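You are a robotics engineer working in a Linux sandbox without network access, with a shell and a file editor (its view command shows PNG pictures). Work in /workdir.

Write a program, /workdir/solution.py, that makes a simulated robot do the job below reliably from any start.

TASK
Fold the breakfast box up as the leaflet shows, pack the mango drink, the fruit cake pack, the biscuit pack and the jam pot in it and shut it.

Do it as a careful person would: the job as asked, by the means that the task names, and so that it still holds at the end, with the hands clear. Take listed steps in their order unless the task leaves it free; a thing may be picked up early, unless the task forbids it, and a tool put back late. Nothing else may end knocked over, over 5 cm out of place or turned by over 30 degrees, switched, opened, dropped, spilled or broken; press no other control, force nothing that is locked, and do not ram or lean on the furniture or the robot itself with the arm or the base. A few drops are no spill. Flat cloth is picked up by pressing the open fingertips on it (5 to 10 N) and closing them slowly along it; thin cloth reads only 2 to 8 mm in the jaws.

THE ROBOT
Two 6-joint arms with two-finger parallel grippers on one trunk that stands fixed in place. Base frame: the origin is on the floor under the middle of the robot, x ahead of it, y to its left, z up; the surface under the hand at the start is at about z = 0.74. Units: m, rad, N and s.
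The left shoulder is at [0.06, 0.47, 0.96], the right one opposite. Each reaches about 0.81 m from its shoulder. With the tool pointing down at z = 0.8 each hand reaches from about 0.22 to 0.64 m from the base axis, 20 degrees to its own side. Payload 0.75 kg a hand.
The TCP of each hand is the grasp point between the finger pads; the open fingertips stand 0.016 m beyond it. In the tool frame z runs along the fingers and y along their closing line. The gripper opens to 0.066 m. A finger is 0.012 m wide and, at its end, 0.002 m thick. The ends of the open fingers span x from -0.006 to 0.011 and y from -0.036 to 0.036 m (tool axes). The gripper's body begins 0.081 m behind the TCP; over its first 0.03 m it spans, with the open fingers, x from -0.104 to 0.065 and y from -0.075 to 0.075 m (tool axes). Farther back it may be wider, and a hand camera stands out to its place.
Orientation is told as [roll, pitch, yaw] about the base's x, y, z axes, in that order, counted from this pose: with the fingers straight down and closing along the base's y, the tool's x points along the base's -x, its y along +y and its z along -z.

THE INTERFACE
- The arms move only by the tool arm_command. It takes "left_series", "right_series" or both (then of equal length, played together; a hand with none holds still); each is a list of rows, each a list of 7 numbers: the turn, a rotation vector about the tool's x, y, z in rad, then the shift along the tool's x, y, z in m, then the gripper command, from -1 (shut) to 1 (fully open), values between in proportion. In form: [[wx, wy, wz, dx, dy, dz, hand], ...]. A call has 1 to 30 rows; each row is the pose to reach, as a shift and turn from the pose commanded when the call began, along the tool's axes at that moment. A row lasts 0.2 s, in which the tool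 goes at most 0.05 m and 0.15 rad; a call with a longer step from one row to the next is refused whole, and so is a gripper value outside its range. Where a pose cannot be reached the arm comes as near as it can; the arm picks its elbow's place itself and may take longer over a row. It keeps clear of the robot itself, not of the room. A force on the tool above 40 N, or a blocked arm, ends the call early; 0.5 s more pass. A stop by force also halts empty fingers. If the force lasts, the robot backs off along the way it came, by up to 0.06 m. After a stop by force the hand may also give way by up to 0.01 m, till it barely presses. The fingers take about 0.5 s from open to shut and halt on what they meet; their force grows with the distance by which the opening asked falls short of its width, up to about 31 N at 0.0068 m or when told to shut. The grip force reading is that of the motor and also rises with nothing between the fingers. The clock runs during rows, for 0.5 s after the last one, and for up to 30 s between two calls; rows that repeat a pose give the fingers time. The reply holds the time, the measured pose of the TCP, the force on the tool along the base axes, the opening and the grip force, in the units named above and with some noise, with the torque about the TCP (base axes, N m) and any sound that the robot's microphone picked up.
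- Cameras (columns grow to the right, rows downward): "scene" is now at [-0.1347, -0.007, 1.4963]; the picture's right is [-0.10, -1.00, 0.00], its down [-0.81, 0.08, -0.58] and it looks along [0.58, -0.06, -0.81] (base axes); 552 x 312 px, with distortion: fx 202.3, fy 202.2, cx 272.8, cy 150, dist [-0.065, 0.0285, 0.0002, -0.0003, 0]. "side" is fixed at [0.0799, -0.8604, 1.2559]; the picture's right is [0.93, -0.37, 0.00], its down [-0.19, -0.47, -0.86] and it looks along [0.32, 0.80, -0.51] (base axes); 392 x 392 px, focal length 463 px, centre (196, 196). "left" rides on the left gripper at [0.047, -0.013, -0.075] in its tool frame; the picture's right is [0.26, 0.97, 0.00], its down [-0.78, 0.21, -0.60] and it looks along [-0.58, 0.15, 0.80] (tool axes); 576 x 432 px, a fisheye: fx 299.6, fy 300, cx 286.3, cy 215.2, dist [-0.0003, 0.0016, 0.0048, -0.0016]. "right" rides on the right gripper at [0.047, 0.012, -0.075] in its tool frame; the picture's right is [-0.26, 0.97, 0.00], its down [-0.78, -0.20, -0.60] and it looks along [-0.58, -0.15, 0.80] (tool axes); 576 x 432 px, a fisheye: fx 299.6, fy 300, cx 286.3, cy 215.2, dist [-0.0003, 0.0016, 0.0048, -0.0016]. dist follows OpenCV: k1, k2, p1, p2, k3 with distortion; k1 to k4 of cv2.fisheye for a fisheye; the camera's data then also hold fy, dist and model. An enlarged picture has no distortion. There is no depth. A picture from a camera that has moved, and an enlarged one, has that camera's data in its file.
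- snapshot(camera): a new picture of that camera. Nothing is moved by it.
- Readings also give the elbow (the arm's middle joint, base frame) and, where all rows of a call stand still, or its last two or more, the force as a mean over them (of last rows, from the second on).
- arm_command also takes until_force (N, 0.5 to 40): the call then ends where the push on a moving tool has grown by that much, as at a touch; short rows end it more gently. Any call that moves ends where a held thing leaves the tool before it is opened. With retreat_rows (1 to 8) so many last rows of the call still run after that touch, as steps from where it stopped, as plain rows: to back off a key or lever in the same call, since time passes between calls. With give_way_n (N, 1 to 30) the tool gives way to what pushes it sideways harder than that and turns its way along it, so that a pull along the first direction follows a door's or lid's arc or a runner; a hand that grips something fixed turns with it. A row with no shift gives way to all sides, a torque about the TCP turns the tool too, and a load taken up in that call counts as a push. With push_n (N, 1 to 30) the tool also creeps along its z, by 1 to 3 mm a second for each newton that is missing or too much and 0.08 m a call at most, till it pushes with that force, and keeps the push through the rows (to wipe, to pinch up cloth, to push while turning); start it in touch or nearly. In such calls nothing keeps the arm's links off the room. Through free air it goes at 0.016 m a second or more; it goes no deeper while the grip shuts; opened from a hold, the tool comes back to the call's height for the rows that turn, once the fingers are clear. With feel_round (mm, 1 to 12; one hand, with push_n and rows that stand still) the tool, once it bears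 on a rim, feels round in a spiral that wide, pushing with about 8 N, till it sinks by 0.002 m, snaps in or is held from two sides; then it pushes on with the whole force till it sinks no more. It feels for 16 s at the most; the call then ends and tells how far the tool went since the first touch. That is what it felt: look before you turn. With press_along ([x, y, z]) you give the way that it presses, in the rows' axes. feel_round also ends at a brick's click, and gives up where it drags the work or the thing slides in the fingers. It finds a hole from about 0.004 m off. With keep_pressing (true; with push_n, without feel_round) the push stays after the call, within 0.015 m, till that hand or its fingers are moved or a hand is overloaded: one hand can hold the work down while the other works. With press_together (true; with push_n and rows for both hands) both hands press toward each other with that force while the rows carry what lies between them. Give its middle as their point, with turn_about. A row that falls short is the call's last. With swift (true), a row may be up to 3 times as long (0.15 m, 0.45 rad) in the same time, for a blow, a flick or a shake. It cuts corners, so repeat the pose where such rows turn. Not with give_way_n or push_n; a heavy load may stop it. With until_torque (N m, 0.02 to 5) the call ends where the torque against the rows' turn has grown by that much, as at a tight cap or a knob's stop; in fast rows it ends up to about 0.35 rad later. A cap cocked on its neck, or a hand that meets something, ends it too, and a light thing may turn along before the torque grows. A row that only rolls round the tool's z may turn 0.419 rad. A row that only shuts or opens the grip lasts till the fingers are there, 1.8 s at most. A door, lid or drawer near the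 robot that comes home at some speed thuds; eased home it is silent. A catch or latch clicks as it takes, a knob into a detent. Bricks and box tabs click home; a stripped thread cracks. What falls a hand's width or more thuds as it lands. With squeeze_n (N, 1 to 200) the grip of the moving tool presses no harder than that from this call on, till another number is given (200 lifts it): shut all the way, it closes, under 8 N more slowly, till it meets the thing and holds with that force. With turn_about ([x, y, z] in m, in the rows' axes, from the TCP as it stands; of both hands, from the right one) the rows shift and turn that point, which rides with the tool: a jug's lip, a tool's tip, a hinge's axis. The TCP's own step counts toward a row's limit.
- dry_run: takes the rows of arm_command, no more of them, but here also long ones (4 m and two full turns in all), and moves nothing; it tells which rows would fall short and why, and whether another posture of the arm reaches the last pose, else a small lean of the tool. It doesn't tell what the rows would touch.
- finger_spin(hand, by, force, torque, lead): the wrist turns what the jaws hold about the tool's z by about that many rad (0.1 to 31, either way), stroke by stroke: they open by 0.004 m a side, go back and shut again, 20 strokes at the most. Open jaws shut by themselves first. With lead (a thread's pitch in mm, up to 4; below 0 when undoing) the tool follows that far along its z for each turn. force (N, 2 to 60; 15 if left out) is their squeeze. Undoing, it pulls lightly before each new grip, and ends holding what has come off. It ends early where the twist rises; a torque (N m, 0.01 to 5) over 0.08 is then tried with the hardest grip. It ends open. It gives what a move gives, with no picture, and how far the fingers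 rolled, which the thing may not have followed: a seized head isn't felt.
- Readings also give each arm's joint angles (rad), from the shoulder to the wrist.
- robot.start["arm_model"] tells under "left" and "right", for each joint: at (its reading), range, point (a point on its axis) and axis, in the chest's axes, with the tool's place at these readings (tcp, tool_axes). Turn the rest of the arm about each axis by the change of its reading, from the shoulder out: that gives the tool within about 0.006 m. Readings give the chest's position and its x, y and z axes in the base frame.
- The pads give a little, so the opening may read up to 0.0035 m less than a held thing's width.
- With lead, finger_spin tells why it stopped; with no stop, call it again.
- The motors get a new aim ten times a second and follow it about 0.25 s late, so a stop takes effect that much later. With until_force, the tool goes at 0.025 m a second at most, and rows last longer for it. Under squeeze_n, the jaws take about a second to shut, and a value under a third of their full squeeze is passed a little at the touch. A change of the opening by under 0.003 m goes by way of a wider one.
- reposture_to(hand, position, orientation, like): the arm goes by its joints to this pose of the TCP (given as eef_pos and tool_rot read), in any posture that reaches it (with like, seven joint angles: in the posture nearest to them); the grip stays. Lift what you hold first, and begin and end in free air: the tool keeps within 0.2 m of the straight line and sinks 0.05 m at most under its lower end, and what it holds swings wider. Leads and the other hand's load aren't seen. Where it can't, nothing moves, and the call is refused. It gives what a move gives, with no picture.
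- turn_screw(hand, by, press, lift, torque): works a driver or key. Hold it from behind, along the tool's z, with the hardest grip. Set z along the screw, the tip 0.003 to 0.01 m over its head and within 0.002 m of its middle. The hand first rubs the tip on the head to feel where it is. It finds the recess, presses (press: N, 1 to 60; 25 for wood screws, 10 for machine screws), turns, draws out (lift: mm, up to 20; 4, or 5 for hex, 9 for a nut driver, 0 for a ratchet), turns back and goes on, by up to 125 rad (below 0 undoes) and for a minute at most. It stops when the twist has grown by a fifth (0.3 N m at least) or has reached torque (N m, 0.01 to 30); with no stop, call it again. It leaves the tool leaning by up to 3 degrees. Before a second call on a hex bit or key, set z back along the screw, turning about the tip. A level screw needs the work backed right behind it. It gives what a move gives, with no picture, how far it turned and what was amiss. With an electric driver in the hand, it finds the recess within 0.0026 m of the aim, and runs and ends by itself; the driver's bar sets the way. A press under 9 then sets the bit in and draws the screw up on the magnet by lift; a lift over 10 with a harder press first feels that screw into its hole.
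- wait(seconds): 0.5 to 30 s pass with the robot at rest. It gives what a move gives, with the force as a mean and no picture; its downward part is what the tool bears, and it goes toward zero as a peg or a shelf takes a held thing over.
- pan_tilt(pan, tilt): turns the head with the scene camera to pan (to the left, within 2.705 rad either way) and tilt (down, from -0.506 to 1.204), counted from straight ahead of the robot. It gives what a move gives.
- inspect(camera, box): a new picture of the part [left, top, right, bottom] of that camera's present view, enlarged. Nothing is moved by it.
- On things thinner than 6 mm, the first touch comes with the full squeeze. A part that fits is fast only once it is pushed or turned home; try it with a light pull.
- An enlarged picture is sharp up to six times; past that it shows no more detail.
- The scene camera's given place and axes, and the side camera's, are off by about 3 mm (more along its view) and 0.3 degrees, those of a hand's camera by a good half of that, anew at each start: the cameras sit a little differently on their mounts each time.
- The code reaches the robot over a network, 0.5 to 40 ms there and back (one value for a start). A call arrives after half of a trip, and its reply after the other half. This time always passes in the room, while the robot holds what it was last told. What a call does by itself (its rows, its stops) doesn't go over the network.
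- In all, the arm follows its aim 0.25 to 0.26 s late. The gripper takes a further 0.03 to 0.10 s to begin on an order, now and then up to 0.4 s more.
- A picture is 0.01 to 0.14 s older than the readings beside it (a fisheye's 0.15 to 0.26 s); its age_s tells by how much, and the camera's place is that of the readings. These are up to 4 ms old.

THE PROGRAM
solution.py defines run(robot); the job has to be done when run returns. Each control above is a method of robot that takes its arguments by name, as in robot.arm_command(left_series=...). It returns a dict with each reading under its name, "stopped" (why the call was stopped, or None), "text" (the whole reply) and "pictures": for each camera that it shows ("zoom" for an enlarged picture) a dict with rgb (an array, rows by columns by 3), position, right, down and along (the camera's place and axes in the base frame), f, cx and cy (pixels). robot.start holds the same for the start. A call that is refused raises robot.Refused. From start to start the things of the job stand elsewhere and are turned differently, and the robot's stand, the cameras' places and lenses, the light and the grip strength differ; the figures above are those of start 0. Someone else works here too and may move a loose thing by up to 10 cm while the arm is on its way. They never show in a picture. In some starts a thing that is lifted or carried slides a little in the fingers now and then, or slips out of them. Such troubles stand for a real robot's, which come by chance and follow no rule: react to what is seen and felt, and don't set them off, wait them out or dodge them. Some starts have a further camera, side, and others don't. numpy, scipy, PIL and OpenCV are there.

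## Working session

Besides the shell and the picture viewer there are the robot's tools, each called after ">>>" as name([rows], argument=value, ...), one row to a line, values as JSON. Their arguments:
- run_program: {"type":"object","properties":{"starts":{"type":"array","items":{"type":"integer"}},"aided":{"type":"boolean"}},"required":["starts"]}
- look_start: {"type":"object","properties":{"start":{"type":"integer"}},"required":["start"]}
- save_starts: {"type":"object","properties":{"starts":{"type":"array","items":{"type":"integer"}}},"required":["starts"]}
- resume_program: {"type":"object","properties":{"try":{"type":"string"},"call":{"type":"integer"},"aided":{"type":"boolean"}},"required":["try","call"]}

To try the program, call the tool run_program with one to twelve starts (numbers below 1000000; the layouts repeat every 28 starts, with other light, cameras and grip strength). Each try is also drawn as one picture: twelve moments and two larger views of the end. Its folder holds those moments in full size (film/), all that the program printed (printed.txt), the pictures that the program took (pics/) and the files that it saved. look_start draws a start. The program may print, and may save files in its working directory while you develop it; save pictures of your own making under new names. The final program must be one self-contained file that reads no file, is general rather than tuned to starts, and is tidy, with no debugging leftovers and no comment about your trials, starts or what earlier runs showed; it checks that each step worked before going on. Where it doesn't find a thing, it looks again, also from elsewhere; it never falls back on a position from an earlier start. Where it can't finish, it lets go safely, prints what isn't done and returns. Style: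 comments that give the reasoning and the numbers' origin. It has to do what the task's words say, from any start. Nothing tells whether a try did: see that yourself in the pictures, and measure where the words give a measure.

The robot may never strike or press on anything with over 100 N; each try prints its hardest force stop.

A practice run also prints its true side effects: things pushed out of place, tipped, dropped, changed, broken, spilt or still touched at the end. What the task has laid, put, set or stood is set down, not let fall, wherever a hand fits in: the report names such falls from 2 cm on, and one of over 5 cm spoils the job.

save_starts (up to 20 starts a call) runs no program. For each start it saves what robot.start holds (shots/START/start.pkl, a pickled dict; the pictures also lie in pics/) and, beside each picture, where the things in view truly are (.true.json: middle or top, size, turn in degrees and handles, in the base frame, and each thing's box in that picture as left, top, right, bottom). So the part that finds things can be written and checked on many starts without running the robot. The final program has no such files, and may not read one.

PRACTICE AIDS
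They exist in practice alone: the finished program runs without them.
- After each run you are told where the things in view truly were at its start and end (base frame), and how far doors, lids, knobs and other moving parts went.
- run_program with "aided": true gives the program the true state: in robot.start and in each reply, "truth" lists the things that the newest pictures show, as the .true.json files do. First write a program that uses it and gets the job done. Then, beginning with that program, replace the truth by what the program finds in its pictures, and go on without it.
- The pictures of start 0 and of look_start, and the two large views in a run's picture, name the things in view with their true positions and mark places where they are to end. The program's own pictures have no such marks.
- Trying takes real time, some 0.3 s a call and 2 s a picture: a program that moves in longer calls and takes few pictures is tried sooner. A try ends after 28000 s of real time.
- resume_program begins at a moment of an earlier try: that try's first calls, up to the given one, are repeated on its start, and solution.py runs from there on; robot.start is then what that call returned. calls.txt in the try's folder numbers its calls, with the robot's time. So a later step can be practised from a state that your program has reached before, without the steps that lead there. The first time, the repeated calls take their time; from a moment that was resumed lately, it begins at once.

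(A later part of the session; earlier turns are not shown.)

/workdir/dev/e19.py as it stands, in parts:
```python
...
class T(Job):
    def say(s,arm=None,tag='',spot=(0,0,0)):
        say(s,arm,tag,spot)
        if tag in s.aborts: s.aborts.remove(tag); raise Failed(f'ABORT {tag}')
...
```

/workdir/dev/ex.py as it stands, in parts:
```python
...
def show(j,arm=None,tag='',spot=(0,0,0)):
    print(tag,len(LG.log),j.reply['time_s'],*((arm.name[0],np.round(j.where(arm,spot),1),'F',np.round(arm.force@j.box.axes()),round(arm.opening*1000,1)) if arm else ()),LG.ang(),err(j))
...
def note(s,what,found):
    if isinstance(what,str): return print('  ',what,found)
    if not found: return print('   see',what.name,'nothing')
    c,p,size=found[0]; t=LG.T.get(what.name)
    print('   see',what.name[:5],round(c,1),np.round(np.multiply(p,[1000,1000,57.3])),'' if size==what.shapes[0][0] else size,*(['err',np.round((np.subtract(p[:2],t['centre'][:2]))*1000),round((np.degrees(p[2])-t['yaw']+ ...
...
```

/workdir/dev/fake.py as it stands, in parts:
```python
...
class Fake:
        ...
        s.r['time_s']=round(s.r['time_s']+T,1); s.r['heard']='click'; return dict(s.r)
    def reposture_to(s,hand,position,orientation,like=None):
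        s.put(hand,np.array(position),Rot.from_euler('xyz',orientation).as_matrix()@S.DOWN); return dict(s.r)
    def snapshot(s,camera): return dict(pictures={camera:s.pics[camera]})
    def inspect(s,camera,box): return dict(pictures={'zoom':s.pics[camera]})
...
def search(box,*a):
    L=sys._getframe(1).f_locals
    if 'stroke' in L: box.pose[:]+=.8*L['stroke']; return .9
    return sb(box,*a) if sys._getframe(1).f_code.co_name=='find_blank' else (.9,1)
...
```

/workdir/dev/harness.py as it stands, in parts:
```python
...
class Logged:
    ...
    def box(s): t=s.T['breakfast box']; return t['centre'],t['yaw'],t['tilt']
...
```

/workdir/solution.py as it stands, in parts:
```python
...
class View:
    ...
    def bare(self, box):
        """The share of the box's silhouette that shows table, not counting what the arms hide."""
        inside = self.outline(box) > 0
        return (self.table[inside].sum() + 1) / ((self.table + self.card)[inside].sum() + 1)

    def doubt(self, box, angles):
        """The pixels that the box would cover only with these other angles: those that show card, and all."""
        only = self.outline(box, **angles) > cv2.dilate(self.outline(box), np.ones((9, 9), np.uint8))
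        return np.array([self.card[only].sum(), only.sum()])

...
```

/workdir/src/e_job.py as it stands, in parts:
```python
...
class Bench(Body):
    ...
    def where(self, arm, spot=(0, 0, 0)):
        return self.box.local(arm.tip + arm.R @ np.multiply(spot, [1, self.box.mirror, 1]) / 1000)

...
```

```bash
cd /workdir && cp -r src keep/src_066 && for f in runs/0{5[0-9],6[0-6]}_start*/dev.txt; do awk '/^\(72, 0\)/{n=0;on=1;next} /^rolled/{if(on)print n; on=0} on{n++}' $f; done | sort -n | uniq -c; grep -n "\.force\|JOINTS\|\.bracing\|\.brace\|\.pressing" dev/harness.py dev/ex.py dev/fake.py dev/rd.py | cut -c1-160; grep -h "^pinched" runs/06*/dev.txt | awk '{for(i=1;i<=NF;i++) if($i ~ /^front=/) print $(i-1)}' | sort -n | tr '\n' ' '
```

```text
     13 1
     31 2
     25 3
     10 4
      1 5
      1 9
      1 11
dev/ex.py:17:    print(tag,len(LG.log),j.reply['time_s'],*((arm.name[0],np.round(j.where(arm,spot),1),'F',np.round(arm.force@j.box.axes()),round(arm.opening*100
dev/rd.py:14:        A.read(r); print('  ',k,j.where(A,spot),'F',np.round(A.force@j.box.axes()),round(A.opening*1000,1))
0.0 8.9 9.0 9.0 9.0 9.1 9.1 9.1 9.1 9.2 9.2 9.2 9.2 9.2 9.2 9.2 9.2 9.2 9.2 9.2 9.2 9.2 9.2 9.2 9.2 9.2 9.3 9.3 9.4 9.4 9.4 9.4 9.5 9.5 16.0 16.1 16.8 17.0 17.7 20.5 21.1 36.2 
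```

```bash
cd /workdir && for f in runs/0{5[0-9],6[0-6]}_start*/dev.txt; do awk -v f=$f '/^\(72, 0\)/{s="";n=0;on=1;next} /^rolled/{if(on&&n>=4)print f, s; on=0} on{n++; s=s" "$1}' $f; done; sed -n 1,60p dev/ex.py | cut -c1-260
```

```text
runs/052_start2/dev.txt  119 !! 135 !!
runs/053_start0/dev.txt  120 !! 142 !!
runs/053_start12/dev.txt  88 89 93 99 102 105 106 107 109 113 !!
runs/053_start27/dev.txt  119 !! 141 !!
runs/058_start24/dev.txt  119 !! 141 !!
runs/064_start58/dev.txt  118 !! 142 !!
runs/064_start65/dev.txt  107 114 !! 135
runs/064_start71/dev.txt  117 !! 140 !!
runs/065_start58/dev.txt  119 !! 142 !!
runs/065_start61/dev.txt  123 !! !! !!
runs/065_start65/dev.txt  107 112 !! 134 !!
runs/066_start67/dev.txt  96 98 100 101 106 !! 133 !! !!
runs/066_start70/dev.txt  113 !! 130 !!

def true_pose(truth):
    T={t['name']:t for t in truth}; b=T['breakfast box']; A=[0j]; Bp=[complex(*b['centre'][:2])]
    for k,c in (('front',-91.5j),('back',91.5j),('sideR',96.5),('sideL',-96.5)):
        if 'breakfast box '+TRUE[k] in T: A.append(c); Bp.append(complex(*T['breakfast box '+TRUE[k]]['pivot'][:2]))
    if all(abs(T.get('breakfast box '+n,{'now':9})['now'])<2 for n in('lid','back wall')):
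        for k,c in (('lid',142.7j),('flap',315.6j),('wingR',92+229.4j),('wingL',-92+229.4j)):
            if 'breakfast box '+TRUE[k] in T: A.append(c); Bp.append(complex(*T['breakfast box '+TRUE[k]]['pivot'][:2]))
    A=np.array(A)/1000; Bp=np.array(Bp)
    z=np.sum((Bp-Bp.mean())*np.conj(A-A.mean()))+.003*np.exp(1j*np.radians(b['yaw'])); z/=abs(z); c=Bp.mean()-z*A.mean()
    return c.real,c.imag,float(np.angle(z))
def err(j):
    if 'breakfast box' not in LG.T: return ''
    d=j.box.pose-true_pose([LG.T[n] for n in LG.seen|{'breakfast box'}]); d[2]=(d[2]+np.pi)%(2*np.pi)-np.pi
    return 'err'+str(np.round(d*[1000,1000,57.3],1))+(f" tilt {LG.box()[2]}" if LG.box()[2] else '')
def show(j,arm=None,tag='',spot=(0,0,0)):
    print(tag,len(LG.log),j.reply['time_s'],*((arm.name[0],np.round(j.where(arm,spot),1),'F',np.round(arm.force@j.box.axes()),round(arm.opening*1000,1)) if arm else ()),LG.ang(),err(j))
def mark(j,tag):
    """a moment to resume from"""
    pickle.dump(({k:v for k,v in j.__dict__.items() if k!='robot'},LG.T,len(LG.log)),open(tag+'.pkl','wb')); print('MARK',tag,len(LG.log),j.reply['time_s'],LG.ang(),err(j))
def restore(cls,robot,src,tag):
    d,T,n=pickle.load(open(f'/workdir/runs/{src}/{tag}.pkl','rb')); j=cls.__new__(cls); j.__dict__.update(d); j.robot=robot
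    robot.T={**T,**robot.T}; robot.log=[None]*n
    if type(robot._r).__name__=='Fake': robot._r.fake(j)
    return j
def say(s,arm=None,tag='',spot=(0,0,0)):
    show(s,arm,tag,spot)
    if type(LG._r).__name__!='Fake': pickle.dump(({k:v for k,v in s.__dict__.items() if k!='robot'},LG.T,len(LG.log)),open(f'{len(LG.log)}.pkl','wb'))
Bench.say=say
def note(s,what,found):
    if isinstance(what,str): return print('  ',what,found)
    if not found: return print('   see',what.name,'nothing')
    c,p,size=found[0]; t=LG.T.get(what.name)
    print('   see',what.name[:5],round(c,1),np.round(np.multiply(p,[1000,1000,57.3])),'' if size==what.shapes[0][0] else size,*(['err',np.round((np.subtract(p[:2],t['centre'][:2]))*1000),round((np.degrees(p[2])-t['yaw']+90)%180-90),'tilt',t.get('tilt')] if t a
Bench.note=note
Bench.mark=mark
def peek(s,tag,*arms):
    s.box_view(); [s.hand_view(a) for a in arms]; mark(s,'peek_'+tag.replace(' ','_'))
Bench.peek=peek
```

```bash
cd /workdir && cat > src/a_motion.py <<'EOF'
"""Folds the breakfast box as its leaflet shows, packs the food in it and shuts it.

The blank is modelled as panels joined by creases. Fitting the model's silhouette to the pictures tells where the
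box is and how far its creases are bent; at the outset the same fit calibrates the joints and the cameras, with the
flat blank as the target. Card springs back, so every crease is bent well past the angle at which it is to rest.
The arms are soft and their force readings are mostly friction, so forces are made by commanding beyond the touch,
and steps are judged by pictures, by the fingers' opening, by where the hand got to and by clicks. After a step
that fails, the hands let go, the box is found anew and the step is tried again.

Frames and names
  base frame  m and rad.
  box frame   mm and degrees, from the middle of the box's base: z up, y toward the lid, x toward the robot. It is
              left-handed where the lid lies to the left, so that one description of the moves serves both ways.
  near, far   the side of the box toward the robot, and the other one.
  fore, rear  the hand on the side of the front wall, and the one on the side of the lid.
  waypoint    (point between the fingertips, tool axes, opening[, force to exert]), in the base frame.
"""
import re

import cv2
import numpy as np
from scipy.optimize import least_squares
from scipy.spatial.transform import Rotation as Rot

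# ------------------------------------------------------------------------------------------------ moving the arms

X, Y, UP = np.eye(3)
# The tool's axes at zero roll, pitch and yaw, and the gripper's full opening in mm.
DOWN = np.diag([-1.0, 1.0, -1.0])
OPEN = 66.0
# Between the fingertips, from the TCP: they stand 16 mm beyond it and span -6 to 11 mm in x.
TIP = np.array([0.002, 0.0, 0.016])
# Link lengths from the robot's arm model; the upper arm has a 59.55 mm offset at the elbow, hence its BEND. Of the
# seven joints that are read the third never moves, so there are six here.
UPPER, BEND, FORE, HAND = np.hypot(0.3, 0.05955), np.arctan2(0.05955, 0.3), 0.3, 0.2
# The part of the joints' ranges in which the robot follows, keeping off the straight elbow and the straight wrist.
Q_LOW = np.array([-2.9, -1.7, 0.5, -2.9, 0.25, -2.9])
Q_HIGH = np.array([2.9, 1.12, 2.95, 2.9, 2.08, 2.9])
# The joints' measured stiffness in N m per rad; it comes to about 1 N per mm at the fingertips.
STIFF = np.array([250.0, 265.0, 227.0, 78.0, 70.0, 10.0])


def unit(v):
    return np.asarray(v, float) / np.linalg.norm(v)


def turn(axis, angle):
    x, y, z = axis
    k = np.array([[0, -z, y], [z, 0, -x], [-y, x, 0]], float)
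    return np.eye(3) + np.sin(angle) * k + (1 - np.cos(angle)) * k @ k


def spin(axis, degrees):
    return turn(axis, np.radians(degrees))


def rotvec(R):
    return Rot.from_matrix(R).as_rotvec()


def rotmat(w):
    return Rot.from_rotvec(w).as_matrix()


def tilted(along):
    """The least turn that takes straight down to this direction."""
    axis = np.cross(-UP, unit(along))
    return rotmat(axis / np.sinc(np.arccos(np.clip(-unit(along)[2], -1, 1)) / np.pi))


def hand(heading, lean_x=0.0, lean_y=0.0):
    """Tool axes: fingers down, the camera's side toward heading, the wrist leant toward x and y (all in degrees)."""
    c, s = np.cos(np.radians(heading)), np.sin(np.radians(heading))
    return rotmat(np.radians([-lean_y, lean_x, 0])) @ np.array([[c, s, 0], [s, -c, 0], [0, 0, -1]])


class Failed(Exception):
    """A step has not done what it was to do."""


class OutOfReach(Failed):
    """The robot reports that a hand ended short of its aim."""


class Arm:
    """One arm: where it is (q, tip, R), where it is meant to be (aim, gap, push) and what it was told (cmd)."""

    def __init__(self, name, reply):
        self.name = name
        self.side = 1 if name == 'left' else -1
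        self.shoulder = np.array([0.06, 0.47 * self.side, 0.96])
        # True joint angles less their readings, as the calibration finds them.
        self.offset = np.zeros(6)
        self.read(reply)
        # The first command is not told; it lies above the reading by the shoulder's sag.
        self.cmd = self.fk(self.q - np.eye(6)[1] * 0.012)
        self.aim, self.aim_q = (self.tip, self.R), self.q.copy()
        # Which way each joint has last been driven through its friction, from -1 to 1.
        self.slack = np.zeros(6)
        self.push = np.zeros(3)
        self.gap = OPEN / 1000

    def read(self, reply):
        # The tool's pose is read more finely than the joints are, so they are worked out from it.
        self.q = self.ik(np.array(reply[self.name + '_eef_pos']),
                         Rot.from_euler('xyz', reply[self.name + '_tool_rot']).as_matrix() @ DOWN)
        p, self.R = self.fk(self.q + self.offset)
        self.tip = p + self.R @ TIP
        self.opening = reply[self.name + '_finger_gap']

    def fk(self, q):
        """The TCP and the tool's axes at these joint angles."""
        s = -self.side
        A = turn(UP, s * q[0])
        reach = UPPER * np.sin(q[1] + BEND) + FORE * np.sin(q[1] + q[2])
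        rise = UPPER * np.cos(q[1] + BEND) + FORE * np.cos(q[1] + q[2])
        R = A @ turn(Y, q[1] + q[2]) @ turn(UP, s * q[3]) @ turn(Y, q[4]) @ turn(UP, s * q[5])
        return self.shoulder + A @ [reach, 0, rise] + HAND * R[:, 2], R

    def ik(self, p, R):
        """The joint angles for this TCP and these axes, with the elbow up."""
        s = -self.side
        w = p - HAND * R[:, 2] - self.shoulder
        heading, d = np.arctan2(w[1], w[0]), np.linalg.norm(w)
        elbow = np.arccos(np.clip((d * d - UPPER ** 2 - FORE ** 2) / (2 * UPPER * FORE), -1, 1))
        lean = np.arccos(w[2] / d) - np.arctan2(FORE * np.sin(elbow), UPPER + FORE * np.cos(elbow))
        W = (turn(UP, heading) @ turn(Y, lean + elbow)).T @ R
        return np.array([s * heading, lean - BEND, elbow + BEND, s * np.arctan2(W[1, 2], W[0, 2]),
                         np.arccos(np.clip(W[2, 2], -1, 1)), s * np.arctan2(W[2, 1], -W[2, 0])])

    def jacobian(self, q):
        """How the fingertips move with each joint."""
        p, R = self.fk(q)
        moved = [self.fk(q + d) for d in np.eye(6) * 1e-6]
        return np.array([p2 - p + (R2 - R) @ TIP for p2, R2 in moved]).T / 1e-6

    def lead(self, q):
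        """How far the command must lie beyond q for the joints to come to rest at q.

        Gravity makes them sag, and friction stops them short by a band. Both are fits to the readings, in mrad,
        linear in how far the upper arm (a) and the forearm (b) reach out; they leave about 2 mm at the fingertips.
        """
        a, b = UPPER * np.sin(q[1] + BEND), FORE * np.sin(q[1] + q[2])
        sag = np.array([0, 68 * a + 52 * b - 5, 16 - 52 * a - 28 * b, 0, 34 * a + 11 * b - 9, 0])
        band = np.array([3, 9 + 26 * a + 20 * b, 7, 3, 4.5, 3])
        return (band * self.slack - sag) / 1000

    def halt(self, forget):
        """After a stop the robot aims at where the arm is."""
        self.slack = np.zeros(6)
        self.cmd = self.fk(self.q + self.lead(self.q))
        if forget:
            self.aim, self.aim_q, self.push = (self.tip, self.R), self.q, np.zeros(3)

    def joints_for(self, tip, R):
        return self.ik(tip - R @ TIP, R) - self.offset

    def turning(self, start, end, shares):
        """Tool axes between two poses: the fingers swing the short way, and roll the way that the wrist can."""
        rolls = []
        for tip, R in (start, end):
            outward = tip - self.shoulder
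            x, y, _ = tilted(R[:, 2]).T @ R[:, 0]
            bearing = np.arctan2(outward[1], outward[0])
            rolls.append(bearing + (np.arctan2(y, x) - bearing) % (2 * np.pi) - np.pi)
        return [tilted(start[1][:, 2] * (1 - u) + end[1][:, 2] * u) @ turn(UP, rolls[0] * (1 - u) + rolls[1] * u) @ DOWN
                for u in shares]

    def margin(self, tip, R):
        """How far this pose is from the nearest joint limit, in rad; below 0 it is out of reach."""
        q = self.joints_for(tip, R)
        return min((q - Q_LOW).min(), (Q_HIGH - q).min())


class Body:
    """The robot: turns waypoints into calls and keeps track of the replies."""

    def __init__(self, robot):
        self.robot = robot
        self.reply = robot.start
        self.arms = [Arm(name, robot.start) for name in ('left', 'right')]
        self.left, self.right = self.arms
        # Whether the robot's last command is only estimated.
        self.astray = True
        self.clicks = self.force_stops = 0

    def call(self, name, **args):
        try:
            self.reply = getattr(self.robot, name)(**args)
        except self.robot.Refused as refusal:
            for arm in self.arms:
                arm.halt(forget=True)
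            # Where it is the reset that is refused, the estimate has to do.
            self.astray = name != 'reposture_to'
            raise Failed(f'the robot refuses: {refusal}') from None
        self.clicks += str(self.reply.get('heard')).count('click')
        for arm in self.arms:
            arm.read(self.reply)

    def reset(self):
        """Rows count from the robot's last command, which it does not tell; a move by the joints fixes it exactly."""
        for arm in self.arms:
            p, R = arm.cmd
            self.call('reposture_to', hand=arm.name, position=p.tolist(), like=np.insert(arm.ik(p, R), 2, 0).tolist(),
                      orientation=Rot.from_matrix(R @ DOWN).as_euler('xyz').tolist())
        self.astray = False

    def divide(self, paths, step, swing):
        """The waypoints cut into rows of at most step m, swing rad or 10 N, alike in number for both hands."""
        rows = {arm: [] for arm in paths}
        last = {arm: (*arm.aim, arm.gap, arm.push) for arm in paths}
        for k in range(max(map(len, paths.values()))):
            goal = {arm: (*path[min(k, len(path) - 1)], np.zeros(3))[:4] for arm, path in paths.items()}
            n = 1
            for arm, (p, R, _, push) in goal.items():
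                p0, R0, _, push0 = last[arm]
                build = np.linalg.norm(push - push0) / 10
                n = max(n, np.linalg.norm(p - p0) / step + build, np.linalg.norm(rotvec(R0.T @ R)) / swing + build)
            n = int(np.ceil(n - 1e-6))
            for arm, (p, R, gap, push) in goal.items():
                p0, R0, _, push0 = last[arm]
                w = rotvec(R0.T @ R)
                rows[arm] += [(p0 + (p - p0) * u, R0 @ rotmat(w * u), gap, push0 + (push - push0) * u)
                              for u in np.arange(1, n + 1) / n]
            last = goal
        return rows

    def move(self, paths, step=0.035, swing=0.11, hold=0, carrying=False, **options):
        """Takes the hands straight through their waypoints ({arm: [waypoint, ...]}) and stays for hold more rows."""
        rows = {arm: path + path[-1:] * hold for arm, path in self.divide(paths, step, swing).items()}
        for arm, path in rows.items():
            for p, R, *_ in path:
                if arm.margin(p, R) < 0:
                    raise Failed(f'the {arm.name} hand cannot reach {p.round(3)}')
        orders = []
        for row in zip(*rows.values()):
            orders.append({arm: (*arm.cmd, arm.gap) for arm in self.arms})
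            for arm, (tip, R, gap, push) in zip(rows, row):
                q = arm.joints_for(tip, R)
                arm.slack = np.clip(arm.slack + (q - arm.aim_q) / 0.001, -1, 1)
                arm.aim, arm.aim_q, arm.gap, arm.push = (tip, R), q, gap, push
                # The joints are springs: winding each up by its share of the torque gives the push.
                orders[-1][arm] = *arm.fk(q + arm.lead(q) + arm.jacobian(q).T @ push / STIFF), gap
        self.play(list(rows), orders, carrying, options)

    def play(self, moving, orders, carrying, options):
        """Sends the orders, in as many calls as they need, and fails where the robot stops."""
        while orders:
            done = self.send(moving, orders, options)
            stopped = self.reply['stopped'] or next((key for key in self.reply if 'out of reach' in key), None)
            if not stopped:
                orders = orders[done[-1] + 1:]
                continue
            # The robot also stops where card that only leant on the fingers leaves them. Then the move goes on,
            # with both hands, since the stop has taken the push off the one that holds the work down.
            harmless = 'left the tool' in stopped and not carrying
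            moving, self.astray = self.arms, True
            for arm in self.arms:
                arm.halt(forget=not harmless)
            if not harmless:
                self.force_stops += 'passed its limit' in stopped
                raise (OutOfReach if 'out of reach' in stopped else Failed)(stopped.split(';')[0])
            row = re.search(r'row (\d+)', stopped)
            done = done[:int(row.group(1))] if row else done
            orders = orders[min(done[-1], len(orders) - 1):]

    def send(self, arms, orders, options):
        """Plays as many of the orders as fit one call; returns which order each of its rows belongs to."""
        series, belongs = {arm: [] for arm in arms}, []
        origin = {arm: arm.cmd for arm in arms}
        for k, order in enumerate(orders):
            steps = {arm: (order[arm][0] - arm.cmd[0], rotvec(arm.cmd[1].T @ order[arm][1])) for arm in arms}
            # Just under a row's limits; twenty such rows stay within the half turn that a rotation vector can tell.
            n = 1 + int(max(max(np.linalg.norm(d) / 0.048, np.linalg.norm(w) / 0.135) for d, w in steps.values()))
            if belongs and len(belongs) + n > 20:
                break
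            belongs += [k] * n
            for arm, (d, w) in steps.items():
                (p0, R0), (p, R) = origin[arm], arm.cmd
                grip = np.clip(2000 * order[arm][2] / OPEN - 1, -1, 1)
                series[arm] += [np.r_[rotvec(R0.T @ R @ rotmat(w * u)), R0.T @ (p + d * u - p0), grip].tolist()
                                for u in np.arange(1, n + 1) / n]
                arm.cmd = order[arm][:2]
        self.call('arm_command', **{arm.name + '_series': rows for arm, rows in series.items()}, **options)
        return belongs
EOF
cat > src/b_box.py <<'EOF'


# ------------------------------------------------------------------------------------------------------ the blank

# The table's height in m and the card's thickness in mm.
TABLE = 0.74
CARD = 3.0


def whole(half):
    return half + [(-x, y) for x, y in half[::-1]]


def mirrored(outline, sx, sy=1):
    return [(sx * x, sy * y) for x, y in outline]


# The flat blank in the box's frame, as measured in enlarged pictures of it. The front wall is double: its 'top'
# and 'inner' panels roll over the front ears, and the two tabs of the inner one lock into slots in the base.
# name: the panel that it hangs on, a point of the crease, the way from the crease to the free edge, the outline
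PANELS = {
    'base': (None, (0, 0), (0, 1), whole([(96.5, -91.5), (96.5, 91.5)])),
    'front': ('base', (0, -91.5), (0, -1), whole([(96.5, -142.5), (96.5, -91.5)])),
    'top': ('front', (0, -142.5), (0, -1), whole([(92.5, -149.5), (92.5, -142.5)])),
    'inner': ('top', (0, -149.5), (0, -1),
              whole([(35, -197), (37, -199.7), (69, -199.7), (71, -197), (90, -197), (92.5, -149.5)])),
    'back': ('base', (0, 91.5), (0, 1), whole([(96.5, 91.5), (96.5, 142.7)])),
    'lid': ('back', (0, 142.7), (0, 1), whole([(92, 142.7), (92, 315.6)])),
    'flap': ('lid', (0, 315.6), (0, 1), whole([(86, 315.6), (75, 356)])),
}
EAR = [(98.5, 88), (145, 88), (145, 127), (134, 146), (98.5, 146)]
WING = [(92, 148), (99, 150), (108, 155.5), (117, 165), (134, 194), (134, 290), (92, 306)]
SIDES = {'near': 1, 'far': -1}
for _name, _s in SIDES.items():
    PANELS[_name + ' side'] = ('base', (96.5 * _s, 0), (_s, 0),
                               mirrored([(96.5, -88), (146.5, -88), (146.5, 88), (96.5, 88)], _s))
    PANELS[_name + ' back ear'] = (_name + ' side', (0, 88), (0, 1), mirrored(EAR, _s))
    PANELS[_name + ' front ear'] = (_name + ' side', (0, -88), (0, -1), mirrored(EAR, _s, -1))
    PANELS[_name + ' wing'] = ('lid', (92 * _s, 0), (_s, 0), mirrored(WING, _s))


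def dotted(outline, pitch=7.0):
    """The corners of an outline and points between them; also which are no corners."""
    points, plain = [], []
    for a, b in zip(outline, outline[1:] + outline[:1]):
        n = int(np.hypot(b[0] - a[0], b[1] - a[1]) / pitch) + 1
        points += list(np.linspace(a, b, n, endpoint=False))
        plain += [False] + [True] * (n - 1)
    return np.array(points), np.array(plain)


RIMS = {name: dotted(panel[3]) for name, panel in PANELS.items()}


class Box:
    """What is known of the box: its place on the table (x, y, yaw) and the angle of each panel's crease."""

    def __init__(self):
        self.pose = np.zeros(3)
        self.angles = dict.fromkeys(PANELS, 0.0)
        # -1 where the lid lies to the left.
        self.mirror = 1

    def axes(self):
        return turn(UP, self.pose[2]) * [self.mirror, 1, 1]

    def point(self, mm, pose=None):
        """From the box's frame to the base frame."""
        x, y, yaw = self.pose if pose is None else pose
        return np.multiply(mm, [self.mirror, 1, 1]) @ turn(UP, yaw).T / 1000 + [x, y, TABLE]

    def local(self, point):
        """From the base frame to the box's frame."""
        return (np.asarray(point) - [*self.pose[:2], TABLE]) @ self.axes() * 1000

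    def folded(self, name, mm, **angles):
        """Where a point of the flat blank is with the creases as they are, or as given."""
        p = np.asarray(mm, float)
        while name != 'base':
            parent, (x, y), (u, v), _ = PANELS[name]
            crease = np.array([x, y, CARD / 2])
            p = (p - crease) @ spin((v, -u, 0), angles.get(name, self.angles[name])).T + crease
            name = parent
        return p

    def underside(self, name, spot, **angles):
        """A spot on the face of a panel that lay on the table, and the way into the card there."""
        point, above = self.folded(name, [(*spot, 0), (*spot, 1)], **angles)
        return point, above - point

    def rims(self, **angles):
        """The outline of each face of each panel, in the base frame."""
        return [self.point(self.folded(name, np.c_[points, np.full(len(points), z)], **angles))
                for name, (points, _) in RIMS.items() for z in (0, CARD)]
EOF
cat > src/c_sight.py <<'EOF'


# ------------------------------------------------------------------------------------------------- seeing the box

def ramp(x, zero, one):
    return np.clip((x - zero) / (one - zero), 0, 1)


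def sample(image, uv):
    uv = np.asarray(uv, np.float32)
    return cv2.remap(image, uv[..., 0], uv[..., 1], cv2.INTER_LINEAR)


def grown(mask, pixels):
    return cv2.dilate(mask, np.ones((pixels, pixels), np.uint8))


def silhouette(outlines, shape):
    mask = np.zeros(shape, np.uint8)
    for uv in outlines:
        cv2.fillPoly(mask, [np.round(np.clip(uv, -3000, 3000) * 16).astype(np.int32)], 1, shift=4)
    return mask


def table_grid(x0, x1, y0, y1, pitch):
    x, y = np.meshgrid(np.arange(x0, x1, pitch), np.arange(y0, y1, pitch))
    return np.stack([x, y, np.full_like(x, TABLE)], -1)


class View:
    """A picture with its camera, and for each pixel how much it looks like card and like table.

    mount is the camera's lasting error (shift and turn) and play that of this one picture. A hand's camera is kept
    in the tool's frame, so that it follows the calibration of the joints.
    """

    def __init__(self, picture, mount, arm=None):
        self.picture, self.mount, self.arm = picture, mount, arm
        self.play = np.zeros(6)
        self.told = (np.array(picture['position']),
                     np.column_stack([picture['right'], picture['down'], picture['along']]))
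        if arm:
            self.q = arm.q.copy()
            p, R = arm.fk(self.q)
            self.told = R.T @ (self.told[0] - p), R.T @ self.told[1]
        rgb = cv2.GaussianBlur(np.asarray(picture['rgb'], np.float32), (0, 0), 0.8)
        self.shape = rgb.shape[:2]
        # The table is the brightest thing in blue on the work place; dividing by it removes exposure and cast.
        seen = sample(rgb, self.project(table_grid(0.25, 0.61, -0.55, 0.55, 0.006))).reshape(-1, 3)
        seen = seen[seen.min(1) > 0]
        if len(seen) < 50:
            seen = rgb.reshape(-1, 3)
        white = np.median(seen[seen[:, 2] >= 0.85 * np.percentile(seen[:, 2], 95)], 0)
        self.rgb = r, g, b = np.moveaxis((rgb + 2) / (white + 2), -1, 0)
        # Log ratios do not change with shade. Brown card has a warmth of 0.35 to 0.9: above the neutral table, and
        # below the orange and gold of the food. The arms are neutral too, but less than half as bright.
        self.red, self.yellow = np.log(r / g), np.log(g / b)
        warm = self.red + self.yellow
        self.tint = r - b
        self.card = (ramp(warm, 0.2, 0.35) * ramp(warm, 1.1, 0.9) * ramp(self.red, 0.45, 0.35)
                     * ramp(self.yellow, 0.08, 0.16) * ramp(r, 0.2, 0.3))
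        self.table = ramp(np.hypot(self.red, self.yellow), 0.22, 0.12) * ramp(g, 0.42, 0.55)

    def pose(self):
        p, R = self.told
        if self.arm:
            p0, R0 = self.arm.fk(self.q + self.arm.offset)
            p, R = p0 + R0 @ p, R0 @ R
        error = self.mount + self.play
        return p + R @ error[:3], R @ rotmat(error[3:])

    def project(self, points):
        """The pixels of these points, by OpenCV's lens models."""
        p, R = self.pose()
        x, y, z = np.moveaxis((points - p) @ R, -1, 0)
        pic = self.picture
        if pic.get('model') == 'fisheye':
            r = np.hypot(x, y) + 1e-12
            t = np.minimum(np.arctan2(r, z), 1.5)
            scale = t * np.polyval([*pic['dist'][::-1], 1], t * t) / r
            a, b = x * scale, y * scale
        else:
            a, b = x / np.maximum(z, 1e-3), y / np.maximum(z, 1e-3)
            if pic.get('model') == 'radial':
                k1, k2, p1, p2, k3 = pic['dist']
                r2 = a * a + b * b
                scale = np.polyval([k3, k2, k1, 1], r2)
                a, b = (a * scale + 2 * p1 * a * b + p2 * (r2 + 2 * a * a),
                        b * scale + p1 * (r2 + 2 * b * b) + 2 * p2 * a * b)
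        return np.stack([pic['cx'] + pic['f'] * a, pic['cy'] + pic.get('fy', pic['f']) * b], -1)

    def shadow(self, points):
        """Where the lines of sight through these points meet the table."""
        eye = self.pose()[0]
        return (eye + (points - eye) * ((TABLE - eye[2]) / (points[..., 2:] - eye[2])))[..., :2]

    def outline(self, box, **angles):
        return silhouette([self.project(rim) for rim in box.rims(**angles)], self.shape)

    def bare(self, box):
        """The share of the box's silhouette that shows table, not counting what the arms hide."""
        inside = self.outline(box) > 0
        return (self.table[inside].sum() + 1) / ((self.table + self.card)[inside].sum() + 1)

    def doubt(self, box, angles):
        """The pixels that the box would cover only with these other angles: those that show card, and all."""
        only = self.outline(box, **angles) > grown(self.outline(box), 9)
        return np.array([self.card[only].sum(), only.sum()])

    def edges(self, box, reach):
        """Pairs points of the box's silhouette with the nearest change from card to table, up to reach pixels off.

        Only that change counts, so arms, food and shadows merely leave gaps. Returns the points' indices among the
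        box's rims, the pixels found and the outward normals.
        """
        outlines = [self.project(rim) for rim in box.rims()]
        mask = silhouette(outlines, self.shape).astype(np.float32)
        along = np.concatenate([np.roll(uv, -1, 0) - np.roll(uv, 1, 0) for uv in outlines])
        twin = np.concatenate([outlines[k ^ 1] for k in range(len(outlines))])
        plain = np.concatenate([np.tile(flags, 2) for _, flags in RIMS.values()])
        uv = np.concatenate(outlines)
        normal = along[:, ::-1] * [1, -1] / (np.linalg.norm(along, axis=1, keepdims=True) + 1e-9)
        # A point is on the silhouette if the model covers one side of it only and it lies farther out than its twin
        # on the card's other face.
        cover = sample(mask, uv[:, None] + normal[:, None] * np.array([-5, -2.5, 2.5, 5])[:, None]) @ [1, 1, -1, -1]
        normal *= np.sign(cover)[:, None]
        inside = (uv > 6).all(1) & (uv < np.array(self.shape[::-1]) - 7).all(1)
        index = np.flatnonzero(plain & inside & (abs(cover) > 1.7) & (((uv - twin) * normal).sum(1) >= 0))
        if not len(index):
            return index, uv[index], normal[index]
        # Along each normal: five pixels of card, then five of table; the tint across them gives the fraction.
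        steps = np.arange(-reach - 5, reach + 6)
        line = uv[index, None] + normal[index, None] * steps[:, None]
        card, table, tint = (sample(image, line) for image in (self.card, self.table, self.tint))
        n = 2 * reach + 1
        score = sum(card[:, k:k + n] for k in range(5)) * sum(table[:, k:k + n] for k in range(6, 11)) / 25
        best = np.argmax(score * (1 - 0.3 * abs(steps[5:-5]) / reach), 1)
        near = np.take_along_axis(tint, best[:, None] + np.arange(11), 1)
        on, off = near[:, :2].mean(1), near[:, -2:].mean(1)
        share = np.clip((near[:, 2:-2] - off[:, None]) / np.maximum(on - off, 0.02)[:, None], 0, 1)
        found = uv[index] + normal[index] * (best - reach + share.sum(1) - 3.5)[:, None]
        good = score[np.arange(len(best)), best] > 0.5
        return index[good], found[good], normal[index][good]


def fit(box, views, unknowns, reaches):
    """Lays the box's silhouette on the edges in the views, with one Gauss-Newton step for each reach.

    Each of the unknowns, (container, key, spread), is changed in place and held near its value by its spread.
    Returns how many edge points end within 1.5 pixels, and their median distance.
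    """
    def misfit(pairs):
        points = np.concatenate(box.rims())
        return np.concatenate([((view.project(points[index]) - found) * normal).sum(1)
                               for view, (index, found, normal) in zip(views, pairs)])

    spread = np.array([s for _, _, s in unknowns])
    moved = np.zeros(len(unknowns))
    for reach in reaches:
        pairs = [view.edges(box, reach) for view in views]
        r = misfit(pairs)
        if len(r) < 12:
            return 0, np.inf
        J = []
        for holder, key, s in unknowns:
            holder[key] += s * 1e-3
            J.append((misfit(pairs) - r) / 1e-3)
            holder[key] -= s * 1e-3
        J, step = np.array(J).T, np.zeros(len(unknowns))
        for _ in range(5):
            # Cauchy weights silence wrong pairs; neighbouring points err alike, so each counts as a fifth.
            weight = 0.2 / (1 + ((r + J @ step) / (0.15 * reach)) ** 2)
            step = np.linalg.solve(J.T @ (J * weight[:, None]) + np.eye(len(step)), -J.T @ (weight * r) - moved)
        moved += step
        for (holder, key, _), change in zip(unknowns, step * spread):
            holder[key] += change
    left = abs(r + J @ step)
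    return int((left < 1.5).sum()), float(np.median(left))


def search_box(box, view, yaws):
    """Slides the box's silhouette over the table for the place with most card and least table in it.

    Sets the box's pose; returns that balance and the silhouette's area, both in cells of 5 mm.
    """
    # The box's middle is sought where both hands can reach it; its silhouette lies within half of that.
    pitch, half = 0.005, 0.55
    grid = table_grid(0.2 - half, 0.65 + half, -0.35 - half, 0.35 + half, pitch)
    evidence = sample(view.card - view.table, view.project(grid))
    evidence[(grid[..., 0] < 0.15) | (grid[..., 0] > 0.8)] = 0
    size, found = int(2 * half / pitch), []
    for yaw in yaws:
        box.pose[2] = yaw
        shape = silhouette([(view.shadow(rim) - box.pose[:2] + half) / pitch for rim in box.rims()], (size, size))
        _, score, _, (i, j) = cv2.minMaxLoc(cv2.matchTemplate(evidence, shape.astype(np.float32), cv2.TM_CCORR))
        found.append((score, shape.sum(), (*(grid[j, i, :2] + half), yaw)))
    score, area, box.pose[:] = max(found)
    return score, area
EOF
cat > src/d_items.py <<'EOF'


# ------------------------------------------------------------------------------------------------ seeing the food

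COMPASS = np.array([(np.cos(a), np.sin(a)) for a in np.radians(np.arange(0, 360, 10))])


def block(length, width, height):
    return np.array([(x * length / 2, y * width / 2, z * height) for x in (-1, 1) for y in (-1, 1) for z in (0, 1)])


def pack_shapes(length, width, height):
    """A pack lying flat and, as it may after a fall, on its long side."""
    return [(size, block(*size)) for size in ((length, width, height), (length, height, width))]


def pot_shapes(across, height, lid):
    """The lid of a pot that stands, and of one that lies; the glass has no colour to go by."""
    ring = [(across / 2 * np.cos(a), across / 2 * np.sin(a)) for a in np.radians(np.arange(0, 360, 15))]
    return [((across, across, height), np.array([(x, y, z) for x, y in ring for z in (height - lid, height)])),
            ((height, across, across),
             np.array([(x, y, z + across / 2) for y, z in ring for x in (height / 2 - lid, height / 2)]))]


class Item:
    """A piece of food: the ways it can lie (size and coloured corners in mm), its colour and the squeeze it bears."""

    def __init__(self, name, shapes, colour, squeeze):
        self.name, self.shapes, self.colour, self.squeeze = name, shapes, colour, squeeze
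        self.size = shapes[0][0]
        self.pose, self.misfit = None, np.inf

    def round(self):
        return self.size[0] == self.size[1]

    def outline(self):
        """Points along the upper rim and halfway down, in the base frame."""
        rim = COMPASS * self.size[0] / 2 if self.round() else dotted(block(*self.size)[[0, 2, 6, 4], :2].tolist())[0]
        points = np.concatenate([np.c_[rim, np.full(len(rim), share * self.size[2])] for share in (0.5, 1)])
        return points @ turn(UP, self.pose[2]).T / 1000 + [*self.pose[:2], TABLE]

    def sightings(self, view, bounds):
        """For each patch of this item's colour on this part of the table: (misfit in mm, pose, size), best first."""
        grid = table_grid(*bounds, 0.001)
        uv = view.project(grid)
        red, yellow, light = (sample(image, uv) for image in (view.red, view.yellow, view.rgb.max(0)))
        mask = (self.colour(red, yellow) & (light > 0.2)).astype(np.uint8)
        mask = cv2.morphologyEx(mask, cv2.MORPH_OPEN, np.ones((3, 3), np.uint8))
        # Next to the black of an arm or the picture's border, a patch may be cut short.
        dark = ((light < 0.36) & (grown(mask, 9) == 0)).astype(np.uint8)
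        hidden = grown(cv2.erode(dark, np.ones((5, 5), np.uint8)), 19)
        # Print parts the colour by some mm, a label or a finger by up to 39.
        patches = {}
        for bridge in (9, 39):
            count, labels = cv2.connectedComponents(grown(mask, bridge))
            patches.update((patch.sum(), patch) for patch in (labels * mask == k for k in range(1, count)))
        return sorted(found for area, patch in patches.items() if 300 < area < 30000
                      for found in self.match(view, grid[patch], hidden[patch]))

    def match(self, view, points, hidden):
        """Fits each shape so that its shadow reaches as far as the patch in every direction, whatever its holes."""
        reach = points[:, :2] @ COMPASS.T
        extent, cut = reach.max(0), hidden[reach.argmax(0)] > 0
        pixel = 1000 * np.linalg.norm(points.mean(0) - view.pose()[0]) / view.picture['f']

        def misfit(pose, shape):
            # The fourth unknown is how far blur spreads the colour: about 1.3 pixels.
            corners = shape @ turn(UP, pose[2]).T / 1000 + [*pose[:2], TABLE]
            over = ((view.shadow(corners) @ COMPASS.T).max(0) - extent) * 1000 + pose[3] * pixel
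            return np.r_[np.where(cut & (over > 0), 0.1 * over, over), 4 * (pose[3] - 1.3)]

        for order, (size, shape) in enumerate(self.shapes):
            fits = [least_squares(misfit, [*points[:, :2].mean(0), yaw, 1], x_scale=[0.01, 0.01, 0.3, 1], ftol=1e-4,
                                  args=(shape,)) for yaw in np.arange(0, 6.2, 1.05)]
            best = min(fits, key=lambda result: result.cost)
            # The unusual way of lying, and a patch that is seen only in part, have to fit better to be believed.
            yield np.sqrt(np.mean(best.fun ** 2)) + 0.7 * order + 4 * cut.mean(), tuple(best.x[:3]), size


# The food's colours in a View's log ratios; each bound lies between the colour and its nearest neighbour among
# the card, the table and the other food.

def orange(red, yellow):
    return (red > 0.3) & (yellow > 0.52) & (red > 0.31 * yellow)


def wine(red, yellow):
    return (red > 0.3) & (yellow < 0.6 * red)


def blue(red, yellow):
    return (red < -0.16) & (yellow < -0.16)


def gold(red, yellow):
    return (yellow > 0.45) & (abs(red) < 0.07 + 0.24 * yellow)


def breakfast():
    """The food with its measured sizes, in the order of packing; cake and biscuits get less than the 7 N that dent."""
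    return [Item('jam pot', pot_shapes(43, 35, 8), gold, 14),
            Item('biscuit pack', pack_shapes(75, 45, 26), blue, 5),
            Item('mango drink', pack_shapes(84, 46, 33), orange, 14),
            Item('fruit cake pack', pack_shapes(80, 50, 32), wine, 4.5)]
EOF
grep -rh "passed its limit\|the push on\|grown by" runs/0[56]*/dev.txt | sed 's/[0-9]\+/N/g' | sort | uniq -c | sort -rn | head -5 | cut -c1-200
```

```text
     71    !! N row N (right hand): the force on the tool passed its limit at N N (the readings are from after the stop) 
     58 Trying again: stopped in row N (right hand): the force on the tool passed its limit at N N (the readings are from after the stop).
     13    !! N row N (left hand): the force on the tool passed its limit at N N (the readings are from after the stop) 
     10 experiment:N work:N attempt:N shut_lid:N move:N Error Failed('stopped in row N (right hand): the force on the tool passed its limit at N N (the readings are from after the stop)')
      9 Trying again: stopped in row N (left hand): the force on the tool passed its limit at N N (the readings are from after the stop).
```

```bash
cd /workdir && cat > src/e_job.py <<'EOF'


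# ------------------------------------------------------------------------------------------------- the work place

# How far things may be off, in m and rad: the cameras on their mounts (from the robot's data), the joints from
# their readings (2 to 6 degrees in all, mostly in the wrist), and a hand from one posture to the next.
SCENE_SPREAD = [0.003, 0.003, 0.005, 0.005, 0.005, 0.005]
MOUNT_SPREAD = [0.0017, 0.0017, 0.0025, 0.003, 0.003, 0.003]
JOINT_SPREAD = [0.012, 0.008, 0.012, 0.025, 0.03, 0.05]
PLAY_SPREAD = [0.0006, 0.0006, 0.0006, 0.002, 0.002, 0.002]


def loose(values, spreads):
    return [(values, k, spread) for k, spread in enumerate(spreads)]


class Bench(Body):
    """The robot with the box before it: finds the box, and moves in its frame."""

    def __init__(self, robot):
        super().__init__(robot)
        self.box = Box()
        self.items = breakfast()
        self.mounts = {name: np.zeros(6) for name in ('scene', 'left', 'right')}
        self.scene = None
        self.calibrated = False
        # How often the present step has failed.
        self.tries = 0
        self.fore, self.rear = self.arms

    def other(self, arm):
        return self.fore if arm is self.rear else self.rear

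    def way(self, arm):
        """Toward this arm's shoulder along the box's y."""
        return 1 if arm is self.rear else -1

    def free(self, arm, x, y, z, heading=180, lean_x=0, lean_y=0):
        """A waypoint of the open hand in the base frame, given for the left arm and mirrored for the right one."""
        s = arm.side
        return np.array([x, y * s, z]), hand(heading * s, lean_x, lean_y * s), OPEN / 1000

    def at(self, mm, R, gap=0.0, spot=(0, 0, 0), push=(0, 0, 0)):
        """A waypoint given in the box's frame for a spot of the hand (tool axes, from between the fingertips)."""
        B = self.box.axes()
        return self.box.point(mm - R @ spot), B @ R * [1, self.box.mirror, 1], gap / 1000, B @ push

    def where(self, arm, spot=(0, 0, 0)):
        """Where that spot of the hand has got to, in the box's frame."""
        return self.box.local(arm.tip + arm.R @ np.multiply(spot, [1, self.box.mirror, 1]) / 1000)

    def above(self, arm, waypoint, z):
        """The waypoint raised to z mm over the table, or as near to that as the arm gets."""
        tip, R, gap = waypoint[:3]
        rises = np.arange(TABLE + z / 1000 - tip[2], 0, -0.005)
        return tip + next((rise for rise in rises if arm.margin(tip + rise * UP, R) > 0), 0) * UP, R, gap

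    def raised(self, arm, z):
        return self.above(arm, (*arm.aim, arm.gap), z)

    def travel(self, goals, height=90):
        """Up, across and down to each hand's first waypoint, then on through its others."""
        paths = {}
        for arm, path in goals.items():
            start, (end, R, gap) = self.raised(arm, height), self.above(arm, path[0], height)
            # The hand turns as its joints would, so that the wrist stays within its range.
            q0, q1 = arm.joints_for(*start[:2]), arm.joints_for(end, R)
            across = [(start[0] + (end - start[0]) * u, arm.fk(q0 + (q1 - q0) * u + arm.offset)[1], gap)
                      for u in (0.25, 0.5, 0.75, 1)]
            paths[arm] = [start] + across + path
        self.move(paths)

    def headroom(self):
        """A height in mm at which the fingertips pass over the box and the food."""
        return max(90, (np.concatenate(self.box.rims())[:, 2].max() - TABLE) * 1000 + 30)

    def parked(self, arm):
        """In front of its own shoulder, out of the head's view of the box."""
        return [self.free(arm, 0.36, 0.45, 0.93)]

    def park(self):
        self.travel({arm: self.parked(arm) for arm in self.arms}, height=self.headroom())
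        if self.astray:
            self.reset()

    def hand_view(self, arm):
        return View(self.robot.snapshot(camera=arm.name)['pictures'][arm.name], self.mounts[arm.name], arm)

    def head_view(self, points):
        """The head's enlarged picture of these points."""
        uv = self.scene.project(points)
        limit = np.array(self.scene.shape[::-1]) - 1.0
        frame = np.r_[np.clip(uv.min(0) - 8, 0, limit - 20), np.clip(uv.max(0) + 8, 20, limit)]
        return View(self.robot.inspect(camera='scene', box=frame.tolist())['pictures']['zoom'], self.mounts['scene'])

    def box_view(self):
        return self.head_view(np.concatenate(self.box.rims()))

    def look_around(self):
        self.scene = View(self.robot.snapshot(camera='scene')['pictures']['scene'], self.mounts['scene'])
        return self.scene

    def box_unknowns(self):
        return loose(self.box.pose, (0.03, 0.03, 0.15))

    def find_box(self):
        """Searches the whole table, and again with the head turned if the box does not show."""
        box, known = self.box, self.box.pose.copy()
        # Half folded, the box looks much the same from both ends, but no mishap turns it that far.
        span = 60 if self.calibrated else 180
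        yaws = known[2] + np.radians(np.arange(-span, span, 6))
        # Once the lid has been raised it may have been pressed down, or have sprung open half folded.
        states = [(box.angles['back'], box.angles['lid'])]
        if box.angles['back']:
            states += [(4, 0), (14, 0), (24, 0), (20, 35), (45, 45)]

        def likeness(state):
            # The silhouette is drawn as the head would see it in the middle of the work place.
            box.pose[:2] = 0.4, 0
            box.angles['back'], box.angles['lid'] = state
            return search_box(box, self.scene, yaws)

        for pan in (0.0, 0.35, -0.35):
            self.call('pan_tilt', pan=pan, tilt=0.95)
            self.call('wait', seconds=0.5)
            self.look_around()
            score, area = likeness(max(states, key=likeness))
            if score > 0.5 * area:
                fit(box, [self.scene], self.box_unknowns(), (6, 4, 3))
                return
        box.pose[:], (box.angles['back'], box.angles['lid']) = known, states[0]
        raise Failed('the box is not to be seen')

    def calibrate(self):
        """Finds the errors of the joints and the cameras from how each camera sees the flat blank."""
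        self.calibrated = False
        self.park()
        self.find_box()
        views = [self.box_view()]
        # Postures that differ in every joint, some 12 cm over the blank.
        for pose in ((0.47, 0.25, 0.87, 110, 15, 0), (0.42, 0.17, 0.85, 90, 0, 20), (0.34, 0.19, 0.86, 100, -8, -12),
                     (0.33, 0.14, 0.85, 175, -12, 5), (0.43, 0.15, 0.87, 235, 5, 12)):
            self.move({arm: [self.free(arm, *pose)] for arm in self.arms}, hold=2)
            views += [self.hand_view(arm) for arm in self.arms]
        views.append(self.box_view())
        unknowns = self.box_unknowns() + loose(self.mounts['scene'], SCENE_SPREAD)
        for arm in self.arms:
            unknowns += loose(arm.offset, JOINT_SPREAD) + loose(self.mounts[arm.name], MOUNT_SPREAD)
        for view in views[1:-1]:
            unknowns += loose(view.play, PLAY_SPREAD)
        # Six degrees are over 30 pixels of a hand's camera. A sound fit has twice the points and half the error
        # that are asked for here; any other is thrown away.
        count, error = fit(self.box, views, unknowns, (45, 45, 30, 20, 12, 8, 6, 5, 5))
        self.note('calibrated', (count, round(error, 2)))
        self.calibrated = count > 900 and error < 0.4
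        for values in (*self.mounts.values(), self.left.offset, self.right.offset):
            values *= self.calibrated
        for arm in self.arms:
            arm.read(self.reply)
            p, R = arm.fk(arm.aim_q + arm.offset)
            arm.aim = p + R @ TIP, R
        if not self.calibrated:
            raise Failed('the cameras do not agree on where the blank lies')
        self.box.mirror = -1 if np.cos(self.box.pose[2]) > 0 else 1
        self.fore, self.rear = self.arms[::self.box.mirror]

    def locate(self, *arms, creases=()):
        """Refines the box's pose and these creases from the head's picture and those of these hands; returns them."""
        views = [self.box_view()] + [self.hand_view(arm) for arm in arms]
        unknowns = self.box_unknowns()
        fit(self.box, views[:1], unknowns, (20, 12, 8))
        unknowns += [(self.box.angles, name, 15.0) for name in creases]
        if arms:
            # Where the cameras disagree the hand's is believed, since it shares the fingers' error.
            unknowns += loose(views[0].play, [0.002] * 2 + [0.001] * 3 + [0.01])
        count, _ = fit(self.box, views, unknowns, (20, 12, 8, 5, 5))
        self.note('located', (count, round(float(views[0].bare(self.box)), 3), {c: round(float(self.box.angles[c])) for c in creases}))
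        # Blur alone puts about a hundredth of table inside the silhouette.
        if count < 30 or views[0].bare(self.box) > 0.08:
            raise Failed('the box is not where it was')
        return views

    def confirm(self, views, complaint, **otherwise):
        """Fails if there is card where the box would have it only with the other angles, and takes these over."""
        card, area = sum(view.doubt(self.box, otherwise) for view in views)
        self.note('doubt', (otherwise, round(card), round(area)))
        # A fifth is enough, as an arm may hide the rest.
        if card > 0.2 * area + 30:
            self.box.angles.update(otherwise)
            raise Failed(complaint)
EOF
cat > src/f_fold.py <<'EOF'


# ---------------------------------------------------------------------- leaflet, steps 2 to 5: sides, ears, front

# Where the box lies for work on each side, and for packing: ahead, toward its front (m) and turned (degrees). The
# far side has to come within reach, and the near side must leave room for a hand before the plate of the arms.
PLACES = {'far': (0.374, 0.062, 10), 'near': (0.445, 0.04, 0), 'packing': (0.395, 0.02, 0)}


class Folder(Bench):
    """Folds the tray. A crease springs back to about 0.6 of the largest angle that it has been bent to."""

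    def place(self, x, y, turned):
        """The box's pose with the middle of its base x ahead and y toward its front, turned by so many degrees."""
        box = self.box
        yaw = np.radians(90 + (90 + turned) * box.mirror)
        return np.array([x, y * box.mirror, yaw + np.round((box.pose[2] - yaw) / (2 * np.pi)) * 2 * np.pi])

    def slide(self, goal, leeway=1):
        """Drags the blank to this pose under a fingertip of each hand, in short strokes, as the fingers slip on it."""
        box = self.box

        def finger(arm, spot, pose, force=0, up=0):
            tip = box.point((*spot, CARD + up), pose)
            return tip, hand(105 * arm.side, -5, 8 * arm.side), 0.0, -UP * force

        def ease(arm, spot, stroke):
            # A good spot stays on the card if the finger slips, has table under it (the blank's near edge may
            # overhang), keeps off the leaflet, is within reach, and lies far from the other finger.
            ends = [finger(arm, spot, pose) for pose in (box.pose, box.pose + stroke)]
            ahead = ends[0][0][0]
            x, y, _ = box.local(0.25 * ends[0][0] + 0.75 * ends[1][0])
            on_card = min(80 - abs(x), y + 197, 356 - y) / 70
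            on_table = 10 * (ahead - box.point((0, 70, 0))[0]) + 0.3
            return (min(0.15, on_card, on_table, 2 * (0.58 - ahead), *(arm.margin(*end[:2]) for end in ends))
                    + abs(spot[1]) / 1e4 - abs(spot[0]) / 1e5)

        spots = [(x, y) for x in range(-60, 61, 20) for y in (-175, -120, -60, 120, 180, 240, 300, 335)]
        for strokes in range(14):
            missing = goal - box.pose
            self.note('missing', np.round(missing * [1000, 1000, 57.3]))
            if (abs(missing) < leeway * np.array([0.005, 0.008, 0.03])).all():
                return
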